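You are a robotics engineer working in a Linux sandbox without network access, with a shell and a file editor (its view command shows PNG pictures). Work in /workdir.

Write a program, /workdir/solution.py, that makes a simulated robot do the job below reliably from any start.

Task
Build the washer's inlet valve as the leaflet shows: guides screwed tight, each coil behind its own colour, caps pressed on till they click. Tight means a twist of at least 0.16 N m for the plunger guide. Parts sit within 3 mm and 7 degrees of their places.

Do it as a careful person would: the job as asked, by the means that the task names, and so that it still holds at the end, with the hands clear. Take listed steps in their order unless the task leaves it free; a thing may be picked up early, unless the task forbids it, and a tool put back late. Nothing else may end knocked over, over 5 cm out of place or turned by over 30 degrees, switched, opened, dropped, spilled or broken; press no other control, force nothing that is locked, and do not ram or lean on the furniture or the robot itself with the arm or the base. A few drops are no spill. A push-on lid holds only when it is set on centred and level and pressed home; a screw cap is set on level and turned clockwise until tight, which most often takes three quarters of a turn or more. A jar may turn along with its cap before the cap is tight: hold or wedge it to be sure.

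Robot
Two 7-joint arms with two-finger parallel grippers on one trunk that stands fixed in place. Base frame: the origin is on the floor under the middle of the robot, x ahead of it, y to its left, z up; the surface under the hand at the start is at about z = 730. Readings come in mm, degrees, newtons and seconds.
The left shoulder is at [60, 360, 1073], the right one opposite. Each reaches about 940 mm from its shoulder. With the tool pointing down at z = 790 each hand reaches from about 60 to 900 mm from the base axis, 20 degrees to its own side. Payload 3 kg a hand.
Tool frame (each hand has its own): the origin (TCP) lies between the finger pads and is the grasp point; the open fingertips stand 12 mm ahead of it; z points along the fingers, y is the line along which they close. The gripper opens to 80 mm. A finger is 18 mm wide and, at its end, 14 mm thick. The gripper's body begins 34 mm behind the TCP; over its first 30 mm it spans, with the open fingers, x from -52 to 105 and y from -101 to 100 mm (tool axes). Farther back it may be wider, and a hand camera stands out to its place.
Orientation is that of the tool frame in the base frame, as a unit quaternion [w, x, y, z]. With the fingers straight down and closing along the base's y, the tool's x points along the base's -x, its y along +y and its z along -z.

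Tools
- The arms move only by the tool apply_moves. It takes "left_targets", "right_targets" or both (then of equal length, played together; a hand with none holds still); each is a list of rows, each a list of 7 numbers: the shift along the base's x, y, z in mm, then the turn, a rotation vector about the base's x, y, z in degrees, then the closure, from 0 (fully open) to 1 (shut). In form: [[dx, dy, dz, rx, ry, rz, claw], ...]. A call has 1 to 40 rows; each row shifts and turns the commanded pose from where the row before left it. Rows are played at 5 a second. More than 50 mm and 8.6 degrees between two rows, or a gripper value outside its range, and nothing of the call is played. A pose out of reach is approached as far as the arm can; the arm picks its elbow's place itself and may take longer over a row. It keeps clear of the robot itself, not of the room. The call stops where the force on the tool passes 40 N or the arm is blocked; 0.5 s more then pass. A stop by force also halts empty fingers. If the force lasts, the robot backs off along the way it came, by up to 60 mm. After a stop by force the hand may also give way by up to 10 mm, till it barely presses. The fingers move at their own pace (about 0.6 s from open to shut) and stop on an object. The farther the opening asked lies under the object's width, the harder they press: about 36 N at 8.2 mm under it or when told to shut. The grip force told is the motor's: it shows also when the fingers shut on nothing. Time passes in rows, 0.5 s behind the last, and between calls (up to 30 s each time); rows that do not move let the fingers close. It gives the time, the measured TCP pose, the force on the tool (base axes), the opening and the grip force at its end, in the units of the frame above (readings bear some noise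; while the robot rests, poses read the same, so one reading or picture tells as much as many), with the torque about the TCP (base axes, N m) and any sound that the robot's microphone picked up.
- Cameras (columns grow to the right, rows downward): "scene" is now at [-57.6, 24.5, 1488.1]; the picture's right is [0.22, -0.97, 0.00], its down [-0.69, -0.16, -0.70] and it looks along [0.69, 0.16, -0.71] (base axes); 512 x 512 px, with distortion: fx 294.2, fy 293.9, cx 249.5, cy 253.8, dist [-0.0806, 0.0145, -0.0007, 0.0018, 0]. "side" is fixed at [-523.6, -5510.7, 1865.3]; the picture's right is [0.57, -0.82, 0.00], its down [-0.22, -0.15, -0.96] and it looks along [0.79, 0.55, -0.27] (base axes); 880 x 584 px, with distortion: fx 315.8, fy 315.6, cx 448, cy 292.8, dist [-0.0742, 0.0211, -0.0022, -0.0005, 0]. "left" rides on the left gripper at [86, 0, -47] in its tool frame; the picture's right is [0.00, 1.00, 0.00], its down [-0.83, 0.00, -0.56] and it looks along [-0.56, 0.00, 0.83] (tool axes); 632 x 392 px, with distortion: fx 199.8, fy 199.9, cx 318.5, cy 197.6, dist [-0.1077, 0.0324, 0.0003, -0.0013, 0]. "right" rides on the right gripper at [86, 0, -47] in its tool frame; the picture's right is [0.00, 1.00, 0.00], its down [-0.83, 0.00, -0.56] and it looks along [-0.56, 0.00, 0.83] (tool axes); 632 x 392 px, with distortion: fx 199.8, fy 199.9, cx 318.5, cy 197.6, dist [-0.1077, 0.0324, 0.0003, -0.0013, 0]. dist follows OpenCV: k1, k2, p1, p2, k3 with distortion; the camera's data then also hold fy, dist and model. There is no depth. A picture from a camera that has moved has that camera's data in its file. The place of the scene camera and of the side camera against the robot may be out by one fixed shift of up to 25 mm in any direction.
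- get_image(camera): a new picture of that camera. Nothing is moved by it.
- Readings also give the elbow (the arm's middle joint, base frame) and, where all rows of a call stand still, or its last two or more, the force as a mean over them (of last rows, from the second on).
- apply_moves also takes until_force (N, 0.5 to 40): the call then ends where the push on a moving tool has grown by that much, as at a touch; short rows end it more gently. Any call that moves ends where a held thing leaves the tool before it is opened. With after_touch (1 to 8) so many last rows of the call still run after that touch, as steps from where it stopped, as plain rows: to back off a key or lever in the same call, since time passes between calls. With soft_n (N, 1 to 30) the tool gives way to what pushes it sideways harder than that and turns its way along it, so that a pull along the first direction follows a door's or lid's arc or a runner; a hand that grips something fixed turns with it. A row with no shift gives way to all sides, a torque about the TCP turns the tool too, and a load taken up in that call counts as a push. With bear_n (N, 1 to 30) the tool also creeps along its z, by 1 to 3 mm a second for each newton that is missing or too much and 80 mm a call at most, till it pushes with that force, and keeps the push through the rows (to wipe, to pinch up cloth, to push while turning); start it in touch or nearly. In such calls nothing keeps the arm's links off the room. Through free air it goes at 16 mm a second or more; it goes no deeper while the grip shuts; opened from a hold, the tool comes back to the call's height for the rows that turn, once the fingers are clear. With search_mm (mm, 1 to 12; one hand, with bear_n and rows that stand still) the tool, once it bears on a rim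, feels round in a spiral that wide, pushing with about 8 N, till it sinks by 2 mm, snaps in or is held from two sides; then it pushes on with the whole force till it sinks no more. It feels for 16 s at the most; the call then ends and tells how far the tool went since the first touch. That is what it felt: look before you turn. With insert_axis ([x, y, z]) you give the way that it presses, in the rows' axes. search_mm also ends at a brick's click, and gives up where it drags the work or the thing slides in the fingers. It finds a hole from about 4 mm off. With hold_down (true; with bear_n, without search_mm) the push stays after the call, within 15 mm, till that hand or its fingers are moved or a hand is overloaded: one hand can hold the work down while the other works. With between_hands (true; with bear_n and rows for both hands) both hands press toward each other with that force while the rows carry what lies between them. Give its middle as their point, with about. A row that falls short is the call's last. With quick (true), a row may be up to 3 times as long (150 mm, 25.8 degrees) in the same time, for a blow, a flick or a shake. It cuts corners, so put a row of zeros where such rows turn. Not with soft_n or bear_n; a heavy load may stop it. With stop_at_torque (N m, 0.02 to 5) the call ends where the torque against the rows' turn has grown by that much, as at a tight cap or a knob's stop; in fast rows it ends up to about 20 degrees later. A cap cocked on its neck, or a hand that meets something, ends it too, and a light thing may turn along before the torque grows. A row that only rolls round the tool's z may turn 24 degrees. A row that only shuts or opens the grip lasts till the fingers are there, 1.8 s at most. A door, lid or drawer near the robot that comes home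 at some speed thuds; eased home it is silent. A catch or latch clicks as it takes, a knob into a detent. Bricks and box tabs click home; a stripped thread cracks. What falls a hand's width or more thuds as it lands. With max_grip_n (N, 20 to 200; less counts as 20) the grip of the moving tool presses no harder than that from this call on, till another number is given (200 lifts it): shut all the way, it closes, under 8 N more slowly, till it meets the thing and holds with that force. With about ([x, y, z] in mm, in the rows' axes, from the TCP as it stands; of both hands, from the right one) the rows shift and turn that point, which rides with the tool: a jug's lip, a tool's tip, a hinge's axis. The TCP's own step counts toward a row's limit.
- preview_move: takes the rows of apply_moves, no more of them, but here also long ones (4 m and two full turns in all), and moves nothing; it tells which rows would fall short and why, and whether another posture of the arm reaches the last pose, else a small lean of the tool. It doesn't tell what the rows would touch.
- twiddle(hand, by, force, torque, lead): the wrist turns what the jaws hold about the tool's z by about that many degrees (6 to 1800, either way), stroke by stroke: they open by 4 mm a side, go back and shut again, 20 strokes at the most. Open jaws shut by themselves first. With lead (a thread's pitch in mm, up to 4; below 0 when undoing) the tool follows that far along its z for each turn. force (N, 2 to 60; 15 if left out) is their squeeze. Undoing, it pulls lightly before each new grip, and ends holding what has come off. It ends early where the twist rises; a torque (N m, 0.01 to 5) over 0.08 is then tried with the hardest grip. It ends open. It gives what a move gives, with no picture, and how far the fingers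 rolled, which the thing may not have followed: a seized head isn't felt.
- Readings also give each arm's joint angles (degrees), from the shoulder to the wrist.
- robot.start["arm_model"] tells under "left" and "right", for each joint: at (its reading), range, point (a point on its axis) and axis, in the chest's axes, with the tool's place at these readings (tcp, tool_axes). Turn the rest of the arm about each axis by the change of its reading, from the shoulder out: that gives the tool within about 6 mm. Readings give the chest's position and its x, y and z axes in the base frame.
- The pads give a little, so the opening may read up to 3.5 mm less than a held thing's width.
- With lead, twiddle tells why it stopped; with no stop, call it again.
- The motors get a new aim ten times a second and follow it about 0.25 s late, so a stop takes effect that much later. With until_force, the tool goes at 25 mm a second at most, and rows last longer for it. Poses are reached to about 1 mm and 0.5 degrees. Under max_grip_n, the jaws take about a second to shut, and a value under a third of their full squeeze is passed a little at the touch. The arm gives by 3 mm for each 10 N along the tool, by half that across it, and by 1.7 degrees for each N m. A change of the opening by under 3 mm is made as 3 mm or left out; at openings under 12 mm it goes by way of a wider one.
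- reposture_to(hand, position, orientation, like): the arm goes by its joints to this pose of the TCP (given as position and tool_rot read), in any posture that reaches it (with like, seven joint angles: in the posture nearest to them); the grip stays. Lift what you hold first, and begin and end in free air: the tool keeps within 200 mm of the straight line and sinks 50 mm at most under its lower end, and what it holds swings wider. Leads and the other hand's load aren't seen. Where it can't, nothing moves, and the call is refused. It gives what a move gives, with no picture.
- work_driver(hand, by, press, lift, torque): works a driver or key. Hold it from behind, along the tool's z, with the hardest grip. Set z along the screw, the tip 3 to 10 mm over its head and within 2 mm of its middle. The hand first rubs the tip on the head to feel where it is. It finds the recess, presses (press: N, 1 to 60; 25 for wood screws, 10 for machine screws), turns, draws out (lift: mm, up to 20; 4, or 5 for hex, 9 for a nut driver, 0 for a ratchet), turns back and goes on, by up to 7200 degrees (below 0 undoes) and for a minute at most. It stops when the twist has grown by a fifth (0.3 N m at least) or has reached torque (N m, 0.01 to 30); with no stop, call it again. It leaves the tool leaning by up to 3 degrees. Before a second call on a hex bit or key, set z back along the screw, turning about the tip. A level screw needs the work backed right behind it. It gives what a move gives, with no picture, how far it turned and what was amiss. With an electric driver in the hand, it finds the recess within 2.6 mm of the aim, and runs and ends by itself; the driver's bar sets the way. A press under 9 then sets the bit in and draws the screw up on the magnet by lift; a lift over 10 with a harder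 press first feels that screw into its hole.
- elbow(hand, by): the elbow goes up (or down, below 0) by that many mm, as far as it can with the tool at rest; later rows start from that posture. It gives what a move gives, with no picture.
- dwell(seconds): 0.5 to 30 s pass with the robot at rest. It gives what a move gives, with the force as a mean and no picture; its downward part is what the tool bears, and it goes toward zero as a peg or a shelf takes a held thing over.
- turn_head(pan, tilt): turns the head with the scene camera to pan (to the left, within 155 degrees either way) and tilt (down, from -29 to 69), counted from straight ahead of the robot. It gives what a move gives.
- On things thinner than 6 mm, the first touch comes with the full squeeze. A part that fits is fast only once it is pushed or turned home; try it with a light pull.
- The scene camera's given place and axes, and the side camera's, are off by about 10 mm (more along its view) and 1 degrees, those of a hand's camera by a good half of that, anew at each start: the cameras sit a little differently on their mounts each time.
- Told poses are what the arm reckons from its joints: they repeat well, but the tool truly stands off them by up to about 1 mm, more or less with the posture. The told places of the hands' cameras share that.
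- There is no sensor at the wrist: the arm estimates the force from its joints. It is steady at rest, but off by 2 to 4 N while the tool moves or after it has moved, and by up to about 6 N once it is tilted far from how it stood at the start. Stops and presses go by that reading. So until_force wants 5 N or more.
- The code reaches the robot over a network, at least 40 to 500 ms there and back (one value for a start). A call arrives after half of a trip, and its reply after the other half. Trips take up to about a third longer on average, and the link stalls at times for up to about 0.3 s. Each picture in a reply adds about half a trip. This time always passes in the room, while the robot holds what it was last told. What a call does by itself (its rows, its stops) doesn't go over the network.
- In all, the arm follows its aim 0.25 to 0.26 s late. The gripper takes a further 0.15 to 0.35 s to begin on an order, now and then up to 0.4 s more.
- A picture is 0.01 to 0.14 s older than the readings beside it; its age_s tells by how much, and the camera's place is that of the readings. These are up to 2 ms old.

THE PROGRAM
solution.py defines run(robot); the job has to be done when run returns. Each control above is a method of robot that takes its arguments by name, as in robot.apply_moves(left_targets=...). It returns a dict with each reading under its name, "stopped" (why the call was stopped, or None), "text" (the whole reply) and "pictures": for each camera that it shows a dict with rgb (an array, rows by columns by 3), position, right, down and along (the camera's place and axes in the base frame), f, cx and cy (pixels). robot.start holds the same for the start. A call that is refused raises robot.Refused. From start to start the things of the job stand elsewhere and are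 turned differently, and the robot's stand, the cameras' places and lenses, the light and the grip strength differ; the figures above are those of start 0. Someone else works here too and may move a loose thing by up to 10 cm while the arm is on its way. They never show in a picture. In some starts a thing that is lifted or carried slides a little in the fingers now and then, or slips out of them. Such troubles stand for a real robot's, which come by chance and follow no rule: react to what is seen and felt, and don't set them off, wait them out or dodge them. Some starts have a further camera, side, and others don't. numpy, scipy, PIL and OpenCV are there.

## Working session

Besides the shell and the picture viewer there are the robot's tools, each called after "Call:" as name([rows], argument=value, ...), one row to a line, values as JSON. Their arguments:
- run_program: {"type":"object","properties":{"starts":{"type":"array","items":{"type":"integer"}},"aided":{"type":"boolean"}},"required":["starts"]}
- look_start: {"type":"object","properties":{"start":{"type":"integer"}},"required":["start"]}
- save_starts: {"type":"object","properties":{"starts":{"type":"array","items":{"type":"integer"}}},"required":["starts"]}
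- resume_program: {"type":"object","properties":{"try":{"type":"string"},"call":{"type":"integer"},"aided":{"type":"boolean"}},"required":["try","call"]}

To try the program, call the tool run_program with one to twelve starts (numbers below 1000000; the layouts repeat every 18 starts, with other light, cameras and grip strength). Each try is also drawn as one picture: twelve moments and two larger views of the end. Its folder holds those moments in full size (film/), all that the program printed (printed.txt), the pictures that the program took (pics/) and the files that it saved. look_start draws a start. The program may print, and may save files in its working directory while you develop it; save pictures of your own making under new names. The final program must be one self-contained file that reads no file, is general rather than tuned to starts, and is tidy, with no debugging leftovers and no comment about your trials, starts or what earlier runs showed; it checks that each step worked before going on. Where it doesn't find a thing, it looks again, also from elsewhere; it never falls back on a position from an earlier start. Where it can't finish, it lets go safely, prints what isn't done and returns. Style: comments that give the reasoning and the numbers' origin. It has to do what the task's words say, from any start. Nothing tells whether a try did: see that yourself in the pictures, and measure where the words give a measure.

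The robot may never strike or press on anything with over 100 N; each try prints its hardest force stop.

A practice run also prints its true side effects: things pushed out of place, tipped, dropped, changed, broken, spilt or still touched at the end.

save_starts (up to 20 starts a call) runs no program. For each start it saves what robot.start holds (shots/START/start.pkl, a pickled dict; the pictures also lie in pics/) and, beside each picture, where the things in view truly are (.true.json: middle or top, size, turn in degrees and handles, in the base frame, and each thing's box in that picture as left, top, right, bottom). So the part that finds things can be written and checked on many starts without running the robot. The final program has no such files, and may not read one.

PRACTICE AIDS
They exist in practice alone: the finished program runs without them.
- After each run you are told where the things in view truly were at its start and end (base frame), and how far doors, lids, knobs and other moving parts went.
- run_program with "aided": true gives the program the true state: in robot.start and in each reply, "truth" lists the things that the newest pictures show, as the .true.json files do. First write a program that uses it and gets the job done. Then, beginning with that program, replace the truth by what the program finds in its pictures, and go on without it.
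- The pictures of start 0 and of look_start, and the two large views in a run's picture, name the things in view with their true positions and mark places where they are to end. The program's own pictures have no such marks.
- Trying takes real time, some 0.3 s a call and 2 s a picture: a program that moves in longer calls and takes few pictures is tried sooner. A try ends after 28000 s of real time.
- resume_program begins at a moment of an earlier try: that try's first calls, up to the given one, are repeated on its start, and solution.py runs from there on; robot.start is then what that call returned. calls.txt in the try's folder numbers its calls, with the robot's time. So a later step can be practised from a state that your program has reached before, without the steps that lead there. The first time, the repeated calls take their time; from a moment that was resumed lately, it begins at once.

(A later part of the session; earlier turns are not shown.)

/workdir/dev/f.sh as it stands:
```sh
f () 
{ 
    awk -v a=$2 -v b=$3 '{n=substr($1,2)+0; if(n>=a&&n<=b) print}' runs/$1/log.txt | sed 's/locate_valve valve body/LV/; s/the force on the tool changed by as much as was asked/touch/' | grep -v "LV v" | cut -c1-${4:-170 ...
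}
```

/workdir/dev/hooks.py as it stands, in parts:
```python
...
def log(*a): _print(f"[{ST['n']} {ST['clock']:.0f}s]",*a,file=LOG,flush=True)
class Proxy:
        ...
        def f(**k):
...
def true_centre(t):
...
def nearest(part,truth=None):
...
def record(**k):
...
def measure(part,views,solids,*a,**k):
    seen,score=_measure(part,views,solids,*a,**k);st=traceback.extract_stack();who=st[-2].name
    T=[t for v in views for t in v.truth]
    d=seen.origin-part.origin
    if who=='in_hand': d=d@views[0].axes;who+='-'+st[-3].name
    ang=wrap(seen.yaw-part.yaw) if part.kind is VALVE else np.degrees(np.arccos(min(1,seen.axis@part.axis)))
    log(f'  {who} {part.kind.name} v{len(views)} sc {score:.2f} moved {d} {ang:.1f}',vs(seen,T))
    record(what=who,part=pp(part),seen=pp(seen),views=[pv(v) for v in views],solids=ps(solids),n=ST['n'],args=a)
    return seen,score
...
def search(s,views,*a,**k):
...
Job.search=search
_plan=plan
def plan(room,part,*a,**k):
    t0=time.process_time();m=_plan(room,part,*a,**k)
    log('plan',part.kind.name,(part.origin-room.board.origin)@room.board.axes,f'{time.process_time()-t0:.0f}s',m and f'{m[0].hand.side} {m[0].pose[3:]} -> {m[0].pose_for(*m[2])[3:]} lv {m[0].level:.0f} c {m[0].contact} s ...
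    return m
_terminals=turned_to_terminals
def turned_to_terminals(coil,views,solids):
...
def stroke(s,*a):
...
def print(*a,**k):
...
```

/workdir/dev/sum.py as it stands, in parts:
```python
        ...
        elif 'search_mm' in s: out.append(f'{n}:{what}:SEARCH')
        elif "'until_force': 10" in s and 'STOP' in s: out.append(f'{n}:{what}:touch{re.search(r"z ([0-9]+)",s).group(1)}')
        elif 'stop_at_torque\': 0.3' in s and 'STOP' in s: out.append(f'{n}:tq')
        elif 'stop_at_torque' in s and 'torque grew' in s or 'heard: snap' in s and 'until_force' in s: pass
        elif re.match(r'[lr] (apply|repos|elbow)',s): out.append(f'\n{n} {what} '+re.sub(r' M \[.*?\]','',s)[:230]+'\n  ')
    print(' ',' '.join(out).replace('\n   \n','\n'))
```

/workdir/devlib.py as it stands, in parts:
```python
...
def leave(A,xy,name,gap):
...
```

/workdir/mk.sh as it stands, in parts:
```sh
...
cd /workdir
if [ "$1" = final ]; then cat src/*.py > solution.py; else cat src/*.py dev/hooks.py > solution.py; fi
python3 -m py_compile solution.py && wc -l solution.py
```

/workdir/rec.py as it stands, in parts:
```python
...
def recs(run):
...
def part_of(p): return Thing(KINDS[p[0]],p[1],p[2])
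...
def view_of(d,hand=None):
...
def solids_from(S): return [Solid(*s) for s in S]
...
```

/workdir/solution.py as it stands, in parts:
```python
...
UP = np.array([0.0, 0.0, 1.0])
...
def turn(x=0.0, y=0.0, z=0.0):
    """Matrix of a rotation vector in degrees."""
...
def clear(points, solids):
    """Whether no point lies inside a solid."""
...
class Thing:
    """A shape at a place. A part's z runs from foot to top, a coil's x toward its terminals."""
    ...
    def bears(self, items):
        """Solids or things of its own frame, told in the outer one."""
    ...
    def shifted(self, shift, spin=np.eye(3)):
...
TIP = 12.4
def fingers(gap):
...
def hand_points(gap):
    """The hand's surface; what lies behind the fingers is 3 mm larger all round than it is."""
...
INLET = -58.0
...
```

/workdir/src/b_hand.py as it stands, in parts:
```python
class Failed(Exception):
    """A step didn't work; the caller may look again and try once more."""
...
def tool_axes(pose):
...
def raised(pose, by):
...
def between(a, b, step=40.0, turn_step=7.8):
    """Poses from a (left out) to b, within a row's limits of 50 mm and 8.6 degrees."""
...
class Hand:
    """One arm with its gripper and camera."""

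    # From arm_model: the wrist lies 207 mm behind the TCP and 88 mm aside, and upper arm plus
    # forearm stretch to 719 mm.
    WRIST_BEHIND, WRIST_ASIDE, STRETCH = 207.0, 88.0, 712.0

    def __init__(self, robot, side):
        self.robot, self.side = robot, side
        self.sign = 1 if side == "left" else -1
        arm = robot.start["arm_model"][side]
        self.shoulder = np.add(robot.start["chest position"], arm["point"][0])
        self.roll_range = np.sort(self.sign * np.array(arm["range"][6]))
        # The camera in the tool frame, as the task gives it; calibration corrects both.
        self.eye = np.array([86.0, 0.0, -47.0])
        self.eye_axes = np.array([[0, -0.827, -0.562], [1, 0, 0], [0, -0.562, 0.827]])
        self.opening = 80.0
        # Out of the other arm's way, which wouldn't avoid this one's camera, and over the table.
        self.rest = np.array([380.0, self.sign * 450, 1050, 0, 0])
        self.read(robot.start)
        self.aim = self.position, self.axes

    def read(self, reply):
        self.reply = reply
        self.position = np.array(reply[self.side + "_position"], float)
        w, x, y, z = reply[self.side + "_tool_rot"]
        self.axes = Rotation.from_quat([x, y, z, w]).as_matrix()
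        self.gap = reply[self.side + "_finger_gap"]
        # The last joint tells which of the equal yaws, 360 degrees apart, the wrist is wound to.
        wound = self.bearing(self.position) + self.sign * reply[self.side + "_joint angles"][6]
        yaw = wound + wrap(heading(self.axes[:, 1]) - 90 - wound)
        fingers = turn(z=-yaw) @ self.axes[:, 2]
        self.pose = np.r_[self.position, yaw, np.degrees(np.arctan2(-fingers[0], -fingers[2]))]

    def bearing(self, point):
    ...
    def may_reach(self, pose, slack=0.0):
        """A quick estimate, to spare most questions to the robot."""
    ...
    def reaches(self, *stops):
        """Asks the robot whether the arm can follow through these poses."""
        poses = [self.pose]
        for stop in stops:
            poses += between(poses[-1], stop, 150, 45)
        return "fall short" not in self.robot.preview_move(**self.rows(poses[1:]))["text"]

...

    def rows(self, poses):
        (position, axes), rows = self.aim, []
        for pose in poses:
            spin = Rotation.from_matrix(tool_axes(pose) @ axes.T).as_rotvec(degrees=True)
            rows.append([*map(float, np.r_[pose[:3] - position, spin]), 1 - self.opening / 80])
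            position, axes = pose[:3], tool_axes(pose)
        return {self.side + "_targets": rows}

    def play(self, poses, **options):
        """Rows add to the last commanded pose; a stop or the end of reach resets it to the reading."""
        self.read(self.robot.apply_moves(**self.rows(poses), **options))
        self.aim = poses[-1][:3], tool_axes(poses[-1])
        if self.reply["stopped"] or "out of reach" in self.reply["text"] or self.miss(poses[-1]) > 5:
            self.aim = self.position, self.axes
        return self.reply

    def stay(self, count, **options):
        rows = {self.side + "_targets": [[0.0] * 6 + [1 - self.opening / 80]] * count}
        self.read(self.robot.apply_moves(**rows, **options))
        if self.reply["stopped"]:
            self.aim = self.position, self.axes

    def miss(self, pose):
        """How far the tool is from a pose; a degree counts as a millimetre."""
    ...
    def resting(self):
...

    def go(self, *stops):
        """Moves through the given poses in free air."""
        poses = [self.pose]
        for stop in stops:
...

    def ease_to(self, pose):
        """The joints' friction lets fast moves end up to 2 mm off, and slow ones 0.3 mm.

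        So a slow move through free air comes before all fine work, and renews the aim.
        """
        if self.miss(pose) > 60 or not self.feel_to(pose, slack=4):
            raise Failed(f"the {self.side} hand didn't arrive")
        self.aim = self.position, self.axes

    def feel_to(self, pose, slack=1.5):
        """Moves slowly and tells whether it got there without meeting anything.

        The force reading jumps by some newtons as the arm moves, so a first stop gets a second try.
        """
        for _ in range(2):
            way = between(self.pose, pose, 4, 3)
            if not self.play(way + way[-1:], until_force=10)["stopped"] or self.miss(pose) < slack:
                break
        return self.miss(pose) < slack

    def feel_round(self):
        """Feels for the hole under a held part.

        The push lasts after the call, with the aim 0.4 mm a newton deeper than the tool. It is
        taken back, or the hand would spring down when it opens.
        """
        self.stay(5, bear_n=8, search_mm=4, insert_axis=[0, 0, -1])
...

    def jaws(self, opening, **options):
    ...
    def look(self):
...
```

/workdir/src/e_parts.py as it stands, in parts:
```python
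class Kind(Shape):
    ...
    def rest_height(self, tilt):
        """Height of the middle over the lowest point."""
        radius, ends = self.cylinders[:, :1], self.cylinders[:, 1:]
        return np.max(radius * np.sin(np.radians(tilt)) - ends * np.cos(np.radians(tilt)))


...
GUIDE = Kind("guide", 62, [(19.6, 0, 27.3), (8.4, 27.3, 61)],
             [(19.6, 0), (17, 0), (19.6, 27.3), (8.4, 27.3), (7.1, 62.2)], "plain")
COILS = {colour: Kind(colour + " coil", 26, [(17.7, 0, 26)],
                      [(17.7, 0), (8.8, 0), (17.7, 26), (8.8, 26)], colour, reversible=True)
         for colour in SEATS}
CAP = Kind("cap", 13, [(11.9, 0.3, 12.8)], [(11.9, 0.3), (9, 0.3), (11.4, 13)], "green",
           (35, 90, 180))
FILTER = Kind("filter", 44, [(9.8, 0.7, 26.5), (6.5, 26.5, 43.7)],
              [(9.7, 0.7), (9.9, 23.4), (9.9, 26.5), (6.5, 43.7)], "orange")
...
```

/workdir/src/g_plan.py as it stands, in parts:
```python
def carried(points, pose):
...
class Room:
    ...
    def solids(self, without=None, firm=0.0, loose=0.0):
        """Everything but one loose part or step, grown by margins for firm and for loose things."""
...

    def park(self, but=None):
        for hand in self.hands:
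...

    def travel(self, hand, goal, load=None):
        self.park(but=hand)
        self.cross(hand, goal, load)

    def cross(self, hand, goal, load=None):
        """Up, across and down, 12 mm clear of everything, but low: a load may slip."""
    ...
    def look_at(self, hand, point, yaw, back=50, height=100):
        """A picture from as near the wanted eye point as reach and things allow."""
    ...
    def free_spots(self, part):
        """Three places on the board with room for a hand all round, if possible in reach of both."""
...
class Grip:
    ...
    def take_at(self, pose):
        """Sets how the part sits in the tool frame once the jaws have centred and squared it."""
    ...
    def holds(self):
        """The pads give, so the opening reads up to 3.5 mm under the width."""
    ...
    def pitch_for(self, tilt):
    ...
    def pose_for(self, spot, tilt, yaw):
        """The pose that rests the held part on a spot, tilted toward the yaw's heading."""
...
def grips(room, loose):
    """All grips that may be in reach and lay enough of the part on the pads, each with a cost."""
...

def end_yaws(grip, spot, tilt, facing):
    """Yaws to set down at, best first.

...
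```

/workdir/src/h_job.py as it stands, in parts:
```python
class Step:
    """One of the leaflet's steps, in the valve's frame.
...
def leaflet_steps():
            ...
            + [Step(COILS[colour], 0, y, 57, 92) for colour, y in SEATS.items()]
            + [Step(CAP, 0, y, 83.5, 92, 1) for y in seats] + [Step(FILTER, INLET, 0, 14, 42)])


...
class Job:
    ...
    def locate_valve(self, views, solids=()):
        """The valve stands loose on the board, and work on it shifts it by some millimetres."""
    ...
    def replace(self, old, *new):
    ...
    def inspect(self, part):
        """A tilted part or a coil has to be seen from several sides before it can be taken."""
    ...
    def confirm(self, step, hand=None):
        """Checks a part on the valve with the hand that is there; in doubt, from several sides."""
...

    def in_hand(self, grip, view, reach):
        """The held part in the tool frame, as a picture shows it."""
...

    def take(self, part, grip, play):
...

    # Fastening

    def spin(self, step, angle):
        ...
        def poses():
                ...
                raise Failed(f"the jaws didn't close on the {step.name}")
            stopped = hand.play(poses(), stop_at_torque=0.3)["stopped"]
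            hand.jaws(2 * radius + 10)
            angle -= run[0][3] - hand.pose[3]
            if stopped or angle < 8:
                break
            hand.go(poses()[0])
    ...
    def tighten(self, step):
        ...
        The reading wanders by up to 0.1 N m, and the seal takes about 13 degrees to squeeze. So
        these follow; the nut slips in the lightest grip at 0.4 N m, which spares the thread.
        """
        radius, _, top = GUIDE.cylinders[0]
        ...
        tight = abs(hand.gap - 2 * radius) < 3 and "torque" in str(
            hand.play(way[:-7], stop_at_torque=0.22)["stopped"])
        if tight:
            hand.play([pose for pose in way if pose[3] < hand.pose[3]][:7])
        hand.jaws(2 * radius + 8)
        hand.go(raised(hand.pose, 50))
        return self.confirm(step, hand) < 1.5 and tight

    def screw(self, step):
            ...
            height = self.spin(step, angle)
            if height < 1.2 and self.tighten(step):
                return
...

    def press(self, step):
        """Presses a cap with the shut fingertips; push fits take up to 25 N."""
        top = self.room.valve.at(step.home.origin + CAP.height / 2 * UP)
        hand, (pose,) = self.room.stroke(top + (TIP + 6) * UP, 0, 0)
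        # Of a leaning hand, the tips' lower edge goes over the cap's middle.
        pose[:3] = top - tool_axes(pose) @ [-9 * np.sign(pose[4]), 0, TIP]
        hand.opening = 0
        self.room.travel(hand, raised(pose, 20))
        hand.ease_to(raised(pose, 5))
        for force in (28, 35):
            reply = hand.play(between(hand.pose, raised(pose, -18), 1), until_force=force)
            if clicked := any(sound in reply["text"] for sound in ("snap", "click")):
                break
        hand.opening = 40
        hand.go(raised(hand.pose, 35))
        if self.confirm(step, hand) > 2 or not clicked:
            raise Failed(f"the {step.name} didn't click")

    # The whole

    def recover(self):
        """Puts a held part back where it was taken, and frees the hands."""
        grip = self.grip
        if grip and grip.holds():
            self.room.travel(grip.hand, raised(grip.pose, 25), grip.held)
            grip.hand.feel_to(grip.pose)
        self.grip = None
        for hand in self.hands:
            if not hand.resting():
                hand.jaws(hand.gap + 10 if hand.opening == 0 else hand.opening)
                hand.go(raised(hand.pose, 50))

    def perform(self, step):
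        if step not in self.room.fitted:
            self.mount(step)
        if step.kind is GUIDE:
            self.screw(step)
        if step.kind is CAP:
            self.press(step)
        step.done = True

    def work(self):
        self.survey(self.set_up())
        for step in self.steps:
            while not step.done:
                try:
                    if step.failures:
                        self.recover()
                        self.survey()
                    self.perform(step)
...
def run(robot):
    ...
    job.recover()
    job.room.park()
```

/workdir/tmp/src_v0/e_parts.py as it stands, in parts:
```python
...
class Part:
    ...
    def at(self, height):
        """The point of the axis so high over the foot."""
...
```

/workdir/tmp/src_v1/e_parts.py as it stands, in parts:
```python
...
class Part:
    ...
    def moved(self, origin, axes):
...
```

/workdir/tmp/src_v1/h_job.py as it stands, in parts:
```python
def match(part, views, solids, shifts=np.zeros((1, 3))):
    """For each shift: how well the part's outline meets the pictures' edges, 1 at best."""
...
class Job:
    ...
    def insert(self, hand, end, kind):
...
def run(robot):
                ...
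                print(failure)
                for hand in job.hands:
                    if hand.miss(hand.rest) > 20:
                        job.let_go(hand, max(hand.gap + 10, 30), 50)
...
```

```bash
cd /workdir
python3 - <<'EOF'
def sub(path,old,new,count=1):
    s=open(path).read();assert old in s,(path,old[:60]);open(path,'w').write(s.replace(old,new,count))
def cut(path,a,b,new):
    s=open(path).read();i=s.index(a);j=s.index(b,i) if b else len(s);open(path,'w').write(s[:i]+new+s[j:])
open('dev/ed.py','w').write('''def sub(path,old,new,count=1):
    path='/workdir/src/'+path;s=open(path).read();assert old in s,(path,old[:60]);open(path,'w').write(s.replace(old,new,count))
def cut(path,a,b,new):
    path='/workdir/src/'+path;s=open(path).read();i=s.index(a);j=s.index(b,i) if b else len(s);open(path,'w').write(s[:i]+new+s[j:])
''')
exec(open('dev/ed.py').read())
B='b_hand.py'
sub(B,'''        # Out of the other arm's way, which wouldn't avoid this one's camera, and over the table.
        self.rest = np.array([380.0, self.sign * 450, 1050, 0, 0])
''','''        # Over the table, and out of the other arm's way, which wouldn't avoid this one's camera.
        self.rest = np.array([560.0, self.sign * 570, 950, 0, 0])
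''')
sub(B,'''        # The last joint tells''','''        self.joints = reply[self.side + "_joint angles"]
        # The last joint tells''')
sub(B,'''self.sign * reply[self.side + "_joint angles"][6]''','self.sign * self.joints[6]')
cut(B,'    def rows(self','    def stay(','''    def rows(self, poses):
        """Rows from the aim through the poses, and the aim that they leave.

        The robot rounds each shift to 0.1 mm; rounding here keeps that from adding up.
        """
        (position, axes), rows = self.aim, []
        for pose in poses:
            shift = np.round(pose[:3] - position, 1)
            spin = Rotation.from_matrix(tool_axes(pose) @ axes.T).as_rotvec(degrees=True).round(2)
            rows.append([*map(float, np.r_[shift, spin]), 1 - self.opening / 80])
            position, axes = position + shift, turn(*spin) @ axes
        return {self.side + "_targets": rows}, (position, axes)

    def play(self, poses, **options):
        """Rows add to the last aim; a stop or the end of reach resets that to the reading."""
        rows, aim = self.rows(poses)
        self.read(self.robot.apply_moves(**rows, **options))
        lost = self.reply["stopped"] or "out of reach" in self.reply["text"]
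        self.aim = (self.position, self.axes) if lost else aim
        return self.reply

''')
sub(B,'self.robot.preview_move(**self.rows(poses[1:]))','self.robot.preview_move(**self.rows(poses[1:])[0])')
cut(B,'    def ease_to(','    def feel_round(','''    def ease_to(self, pose):
        """A slow move through free air before fine work. It ends on the aim, so it renews that."""
        if self.miss(pose) > 60 or not self.feel_to(pose, slack=6):
            raise Failed(f"the {self.side} hand didn't arrive")
        self.aim = self.position, self.axes

    def feel_to(self, pose, step=4.0, force=10, slack=1.5):
        """Moves slowly and tells whether it got there without meeting anything.

        The force reading jumps by some newtons as the arm moves, so only two stops at one place
        are a touch. A stop takes effect 0.25 s late, which short steps make gentle.
        """
        for attempt in range(5):
            last, way = self.pose, between(self.pose, pose, step, 3)[:39]
            stopped = self.play(way + way[-1:], until_force=force)["stopped"]
            if self.miss(pose) < 1 or self.miss(way[-1]) < 6 and not stopped or attempt and self.miss(last) < 1:
                break
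        return self.miss(pose) < slack

    def straighten(self):
        """Brings the elbow back up, at rest; it drifts aside when the hand passes near the trunk."""
        self.read(self.robot.reposture_to(hand=self.side, position=list(map(float, self.rest[:3])),
                                          orientation=[0, 0, 1, 0], like=self.UPRIGHT))
        self.aim = self.position, self.axes

''')
sub(B,'''STRETCH = 207.0, 88.0, 712.0
''','''STRETCH = 207.0, 88.0, 712.0
    # The joints at the place of rest with the elbow up, the same for both arms.
    UPRIGHT = [-20, 10, -2, 125, 1, 45, -23]
''')
sub(B,'''    def go(self''','''    def crooked(self):
        return abs(self.joints[2]) > 50

    def go(self''')
sub('e_parts.py','''        radius, ends = self.cylinders[:, :1]''','''        if tilt % 180 == 0:
            return self.height / 2
        radius, ends = self.cylinders[:, :1]''')
G='g_plan.py'
cut(G,'    def park(self','    def travel(','''    def park(self, hand):
        if not hand.resting():
            self.cross(hand, hand.rest)
        if hand.crooked():
            hand.straighten()

    def make_way(self, hand):
        self.park(self.hands[hand is self.hands[0]])

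''')
sub(G,'self.park(but=hand)','self.make_way(hand)',2)
cut(G,'def plan(','def end_yaws(','''class Planner:
    """Chooses grips and poses. Wide margins to loose things and to full stretch are tried first."""

    MARGINS = ((7, 14), (3, 10), (1, 7))

    def __init__(self, room, part):
        self.room, self.part, self.asked = room, part, {}
        self.obstacles = {margin: room.solids(part, 1, margin) for margin, _ in self.MARGINS}
        self.free = functools.cache(self.free)

    def free(self, hand, opening, margin, *pose):
        pose = np.array(pose)
        points = carried(hand_points(round(opening)), pose)
        return hand.may_reach(pose, 2 * margin - 2) and all(
            clear(points + rise * UP, self.obstacles[margin]) for rise in (0, 15, 40))

    def reached(self, hand, *poses):
        key = hand, len(poses), *np.round(poses[-1] / [30, 30, 30, 1, 1])
        if key not in self.asked:
            stops = [stop for pose in poses for stop in (raised(pose, 80), pose)]
            self.asked[key] = self.room.reaches(hand, *stops)
        return self.asked[key]

    def places(self, grip, spots, tilt, facing, margin, play):
        """Yields (spot, tilt, yaw) at which the hand has room to set the part down and open."""
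        for spot in spots:
            for yaw in end_yaws(grip, spot, tilt, facing):
                if self.free(grip.hand, grip.width + play, margin, *grip.pose_for(spot, tilt, yaw).round(1)):
                    yield spot, tilt, yaw

    def move(self, spots, tilts=(0,), facing=None, lean=60):
        """A grip and a place on one of the spots, or None.

        lean limits the hand's pitch as it sets down; facing is where a coil's terminals must point.
        """
        choices = [(cost + 2.5 * (grip.pitch_for(tilt) / lean) ** 2, grip, tilt)
                   for grip, cost in grips(self.room, self.part) for tilt in tilts
                   if abs(grip.pitch_for(tilt)) <= lean]
        choices.sort(key=lambda choice: choice[0])
        for (margin, play), (_, grip, tilt) in itertools.product(self.MARGINS, choices):
            if (self.free(grip.hand, grip.span + play, margin, *grip.pose)
                    and clear(hand_points(round(grip.width + 2)), grip.held.solids)):
                for place in self.places(grip, spots, tilt, facing, margin, play):
                    if not self.reached(grip.hand, grip.pose):
                        break
                    if self.reached(grip.hand, grip.pose, grip.pose_for(*place)):
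                        grip.play = play
                        return grip, place
        return None

    def way_down(self, grip, spots):
        """A place for a part that is already in the hand, or None."""
        tilt = min((0, -90, 90), key=lambda tilt: abs(grip.pitch_for(tilt)))
        return next((place for margin, _ in self.MARGINS
                     for place in self.places(grip, spots, tilt, None, margin, grip.play)
                     if self.reached(grip.hand, grip.pose_for(*place))), None)


''')
H='h_job.py'
cut(H,'    def in_hand(','    # Fastening','''    def take(self, part, grip):
        """Takes a part. The jaws centre it along their line; across that, a side view has to."""
        hand, room, name = grip.hand, self.room, part.kind.name
        hand.opening = min(grip.span + grip.play, 80)
        aside = grip.pose[3] + (90 if grip.pose[3] < hand.bearing(part.origin) else -90)
        views = [room.look_at(hand, part.origin, aside, 75, 95)]
        room.travel(hand, raised(grip.pose, 42))
        views.append(hand.look())
        seen, _ = measure(grip.part, views, room.solids(part), (1, 1, 1, 0, 0, 0), (4, 4, 0))
        if match(seen, views[1:], room.solids(part)) < 0.25:
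            raise Failed(f"the {name} isn't where it was")
        shift = (seen.origin - grip.part.origin) * [1, 1, 0]
        grip.pose[:3] += shift
        grip.part = grip.part.shifted(shift)
        hand.ease_to(raised(grip.pose, 26))
        if not hand.feel_to(grip.pose):
            raise Failed(f"the fingers met something beside the {name}")
        grip.take_at(hand.pose)
        hand.jaws(0, max_grip_n=200)
        if not grip.holds():
            raise Failed(f"the jaws didn't close on the {name}")
        self.replace(part)
        self.grip = grip

    def check_hold(self, grip, view):
        """Allows for a part that has slid down in the fingers, if by more than the 1.5 mm scatter."""
        part = grip.held.moved(view.position, view.axes)
        seen, score = measure(part, [view], [], (0, 0, 2, 0, 0, 0), (0, 0, 10))
        if not grip.holds() or score < 0.25:
            raise Failed(f"the {part.kind.name} has slipped")
        if np.linalg.norm(seen.origin - part.origin) > 1.5:
            grip.held = grip.held.shifted((seen.origin - part.origin) @ view.axes)

    def let_go(self, rise):
        grip, self.grip = self.grip, None
        grip.hand.jaws(grip.width + grip.play)
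        grip.hand.go(raised(grip.hand.pose, rise))

    def set_down(self, place):
        """Sets the held part on the board, by touch."""
        grip, hand, (spot, tilt, _) = self.grip, self.grip.hand, place
        end = grip.pose_for(*place)
        self.room.travel(hand, raised(end, 24), grip.held)
        hand.ease_to(raised(end, 12))
        hand.feel_to(raised(end, -1), 1.2, 6)
        down = grip.held.moved(hand.position, hand.axes)
        self.let_go(45)
        axes = down.axes if tilt else turn(z=down.yaw)
        self.room.loose.append(Thing(down.kind, spot + down.kind.rest_height(abs(tilt)) * UP, axes))

    def shift(self, part):
        """Stands a part up in the open, or at least lays it there."""
        planner, spots = Planner(self.room, part), list(self.room.free_spots(part))
        move = planner.move(spots) or planner.move(spots, (-90, 90))
        if not move:
            raise Failed(f"the {part.kind.name} is out of reach")
        self.take(part, move[0])
        self.set_down(move[1])

    def fetch(self, step):
        """Takes a part for the step, in a grip that can set it in; gives the yaw for that."""
        room, spot = self.room, self.room.valve.at(step.spot)
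        facing = room.valve.yaw if step.kind in COILS.values() else None
        for _ in range(5):
            parts = [part for part in room.loose if part.kind is step.kind]
            if not parts:
                raise Failed(f"no {step.kind.name} is in sight")
            part = min(parts, key=lambda p: np.linalg.norm(p.origin - spot) + 10 * p.tilt)
            if part.tilt >= 8 or facing is not None:
                part = self.inspect(part)
            if part.tilt < 8 and (move := Planner(room, part).move([spot], facing=facing, lean=20)):
                grip, (_, _, yaw) = move
                self.take(part, grip)
                return yaw
            self.shift(part)
        raise Failed(f"the {step.kind.name} can't be brought to its place")

    def mount(self, step):
        room = self.room
        yaw = self.fetch(step) - room.valve.yaw
        grip, hand = self.grip, self.grip.hand

        def end():
            return grip.pose_for(room.valve.at(step.spot), 0, room.valve.yaw + yaw)

        def stuck():
            return hand.pose[2] - end()[2] > min(step.entry / 2, 8)

        room.travel(hand, raised(end(), step.entry + 18), grip.held)
        view = hand.look()
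        self.check_hold(grip, view)
        self.locate_valve([view], grip.held.moved(hand.position, hand.axes).solids)
        hand.ease_to(raised(end(), step.entry + 4))
        # A firm touch on the rim would tip the part in the fingers.
        hand.feel_to(end(), 1.2, 6)
        if stuck():
            hand.feel_round()
        if hand.pose[2] > end()[2] + 1 and not stuck():
            hand.feel_to(np.r_[hand.pose[:2], end()[2:]], 1.2, 12)
        if stuck():
            raise Failed(f"the {step.name} didn't go in")
        self.let_go(step.entry + 25)
        room.fitted[step] = step.home.shifted(step.proud * UP)
        self.confirm(step, hand)

''')
sub(H,'''            stopped = hand.play(poses(), stop_at_torque=0.3)["stopped"]
            hand.jaws(2 * radius + 10)
            angle -= run[0][3] - hand.pose[3]
            if stopped or angle < 8:
''','''            if hand.play(poses())["stopped"]:
                raise Failed(f"the hand was stopped at the {step.name}")
            hand.jaws(2 * radius + 10)
            angle -= run[0][3] - run[-1][3]
            if angle < 8:
''')
sub(H,'way[:-7], stop','way[:-11], stop');sub(H,'hand.pose[3]][:7])','hand.pose[3]][:11])')
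sub(H,'''So
        these follow;''','''So
        22 more follow;''')
sub(H,'return self.confirm(step, hand) < 1.5 and tight','return self.confirm(step, hand) < 2.5 and tight')
sub(H,'if height < 1.2 and','if height < 2 and')
cut(H,'    def press(','    # The whole','''    def press(self, step):
        """Presses a cap or the filter home with the shut fingertips; push fits take up to 25 N."""
        top = self.room.valve.at(step.home.origin + step.kind.height / 2 * UP)
        hand, (pose,) = self.room.stroke(top + (TIP + step.proud + 5) * UP, 0, 0)
        # Of a leaning hand, the tips' lower edge goes over the middle.
        pose[:3] = top - tool_axes(pose) @ [-9 * np.sign(pose[4]), 0, TIP]
        hand.opening = 0
        self.room.travel(hand, raised(pose, step.proud + 18))
        hand.ease_to(raised(pose, step.proud + 4))
        for force in (28, 35) if step.kind is CAP else (15, 28):
            text = hand.play(between(hand.pose, raised(pose, -18), 1), until_force=force)["text"]
            home = "snap" in text or "click" in text if step.kind is CAP else hand.pose[2] < pose[2] + 1
            if home:
                break
        hand.go(raised(hand.pose, 12))
        hand.opening = 40
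        hand.go(raised(hand.pose, 25))
        if self.confirm(step, hand) > 2 or not home:
            raise Failed(f"the {step.name} didn't go home")

''')
cut(H,'    def recover(','    def work(','''    def recover(self):
        """Sets a held part down in the open, and frees the hands."""
        grip = self.grip
        if grip and grip.holds():
            planner = Planner(self.room, grip.part)
            if place := planner.way_down(grip, list(self.room.free_spots(grip.part))):
                self.set_down(place)
            else:
                self.room.travel(grip.hand, raised(grip.pose, 25), grip.held)
                grip.hand.feel_to(grip.pose, 1.2, 6)
        self.grip = None
        for hand in self.hands:
            if not hand.resting():
                hand.jaws(hand.gap + 10 if hand.opening == 0 else hand.opening)
                hand.go(raised(hand.pose, 50))

    def perform(self, step):
        for hand in self.hands:
            if hand.crooked():
                self.room.park(hand)
        if step not in self.room.fitted:
            self.mount(step)
        if step.kind is GUIDE:
            self.screw(step)
        if step.kind in (CAP, FILTER):
            self.press(step)
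        step.done = True

''')
sub(H,'Step(FILTER, INLET, 0, 14, 42)','Step(FILTER, INLET, 0, 14, 42, 4)')
sub(H,'    job.room.park()','    for hand in job.hands:\n        job.room.park(hand)')
h=open('dev/hooks.py').read()
i=h.index('_plan=plan');j=h.index('_terminals=')
h=h[:i]+'''_move=Planner.move
def move(s,*a,**k):
    t0=time.process_time();m=_move(s,*a,**k);room,part=s.room,s.part
    log('plan',part.kind.name,(part.origin-room.board.origin)@room.board.axes,f'{time.process_time()-t0:.0f}s',m and f'{m[0].hand.side} {m[0].pose[3:]} -> {m[0].pose_for(*m[1])[3:]} lv {m[0].level:.0f} c {m[0].contact} skew {m[0].skew} play {m[0].play}')
    return m
Planner.move=move
'''+h[j:]
h=h.replace("    if who=='in_hand': d=d@views[0].axes;who+='-'+st[-3].name\n","    if who=='check_hold' and (t:=nearest(part,T)): who+=f' true {(true_centre(t)-part.origin)@views[0].axes}'.replace(' ','_')\n").replace("record(what=who,","record(what=st[-2].name,")
open('dev/hooks.py','w').write(h)
s=open('dev/sum.py').read().replace('''"'until_force': 10" in s''','''re.search("'until_force': (6|10|12)",s)''').replace("        elif re.match(r'[lr] (apply","        elif s.startswith(('l repos','r repos')): out.append('R')\n        elif re.match(r'[lr] (apply")
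open('dev/sum.py','w').write(s)
EOF
./mk.sh; python3 -m pyflakes solution.py 2>&1 | head
cat > tmp/gauge1.py <<'EOF'
import sys;sys.path.insert(0,'.')
from rec import *
np.set_printoptions(precision=1,suppress=True)
S=leaflet_steps();out={}
for run in sys.argv[1:]:
    R=recs(run)
    for i,r in enumerate(R):
        if r['what']!='gauge': continue
        valve=part_of(R[i-1]['seen']);p=part_of(r['seen']);V=[view_of(v) for v in r['views']];sol=solids_from(r['solids'])
        k=min([j for j,s in enumerate(S) if s.kind is p.kind],key=lambda j:np.linalg.norm(valve.at(S[j].home.origin)-p.origin))
        for j in range(k,min(k+4,16)):
            s=S[j];home,=valve.bears([s.home])
            if j>k and j//3>k//3 and j!=k+3 and j!=15: continue
            seen,sc=measure(home.shifted(s.proud/2*UP),V,sol+(p.solids if j>k else []),(0.4,0.4,2,1.5,1.5,0),(0,0,s.proud/2+3))
            out.setdefault((s.kind.name[-4:],j==k,len(V)),[]).append(sc)
for k,v in sorted(out.items()): print(k,len(v),np.percentile(v,[0,10,50,90,100]).round(2).tolist())
EOF
python3 tmp/gauge1.py 020_start36 020_start37 020_start43 020_start48
```

```text
1657 solution.py
python3.13: No module named pyflakes
('cap', False, 1) 24 [0.0, 0.02, 0.13, 0.24, 0.37]
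('cap', False, 2) 12 [0.12, 0.13, 0.15, 0.23, 0.3]
('cap', True, 1) 24 [0.42, 0.49, 0.6, 0.67, 0.7]
('coil', False, 1) 45 [-0.04, -0.01, 0.05, 0.12, 0.17]
('coil', False, 2) 12 [-0.04, 0.04, 0.08, 0.14, 0.15]
('coil', True, 2) 12 [0.6, 0.63, 0.69, 0.71, 0.75]
('lter', False, 1) 24 [-0.25, -0.2, 0.11, 0.4, 0.47]
('lter', True, 1) 3 [0.47, 0.49, 0.55, 0.59, 0.59]
('nger', False, 1) 24 [-0.1, -0.05, -0.01, 0.04, 0.14]
('nger', True, 1) 12 [0.55, 0.56, 0.59, 0.62, 0.64]
('nger', True, 2) 2 [0.43, 0.45, 0.51, 0.58, 0.6]
('ragm', False, 1) 12 [-0.09, -0.08, -0.05, 0.12, 0.16]
('ragm', True, 1) 12 [0.48, 0.55, 0.59, 0.62, 0.64]
('uide', False, 1) 58 [-0.06, -0.01, 0.05, 0.11, 0.16]
('uide', False, 2) 2 [0.02, 0.03, 0.08, 0.13, 0.15]
('uide', True, 1) 45 [0.41, 0.45, 0.5, 0.57, 0.66]
```

```bash
cd /workdir && cat mk.sh && wc -l src/*.py dev/hooks.py && ./mk.sh && python3 -c "import ast;ast.parse(open('solution.py').read())" && ls runs | tail -8 && free -g && nproc
```

```text
#!/bin/bash
cd /workdir
if [ "$1" = final ]; then cat src/*.py > solution.py; else cat src/*.py dev/hooks.py > solution.py; fi
python3 -m py_compile solution.py && wc -l solution.py
  180 src/a_geometry.py
  181 src/b_hand.py
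  165 src/c_view.py
  143 src/d_bench.py
   88 src/e_parts.py
  142 src/f_search.py
  268 src/g_plan.py
  404 src/h_job.py
   86 dev/hooks.py
 1657 total
1657 solution.py
017_start12
018_start12
019_start12
020_start36
020_start37
020_start43
020_start48
021_start0
               total        used        free      shared  buff/cache   available
Mem:               3           0           3           0           0           3
Swap:              0           0           0
2
```

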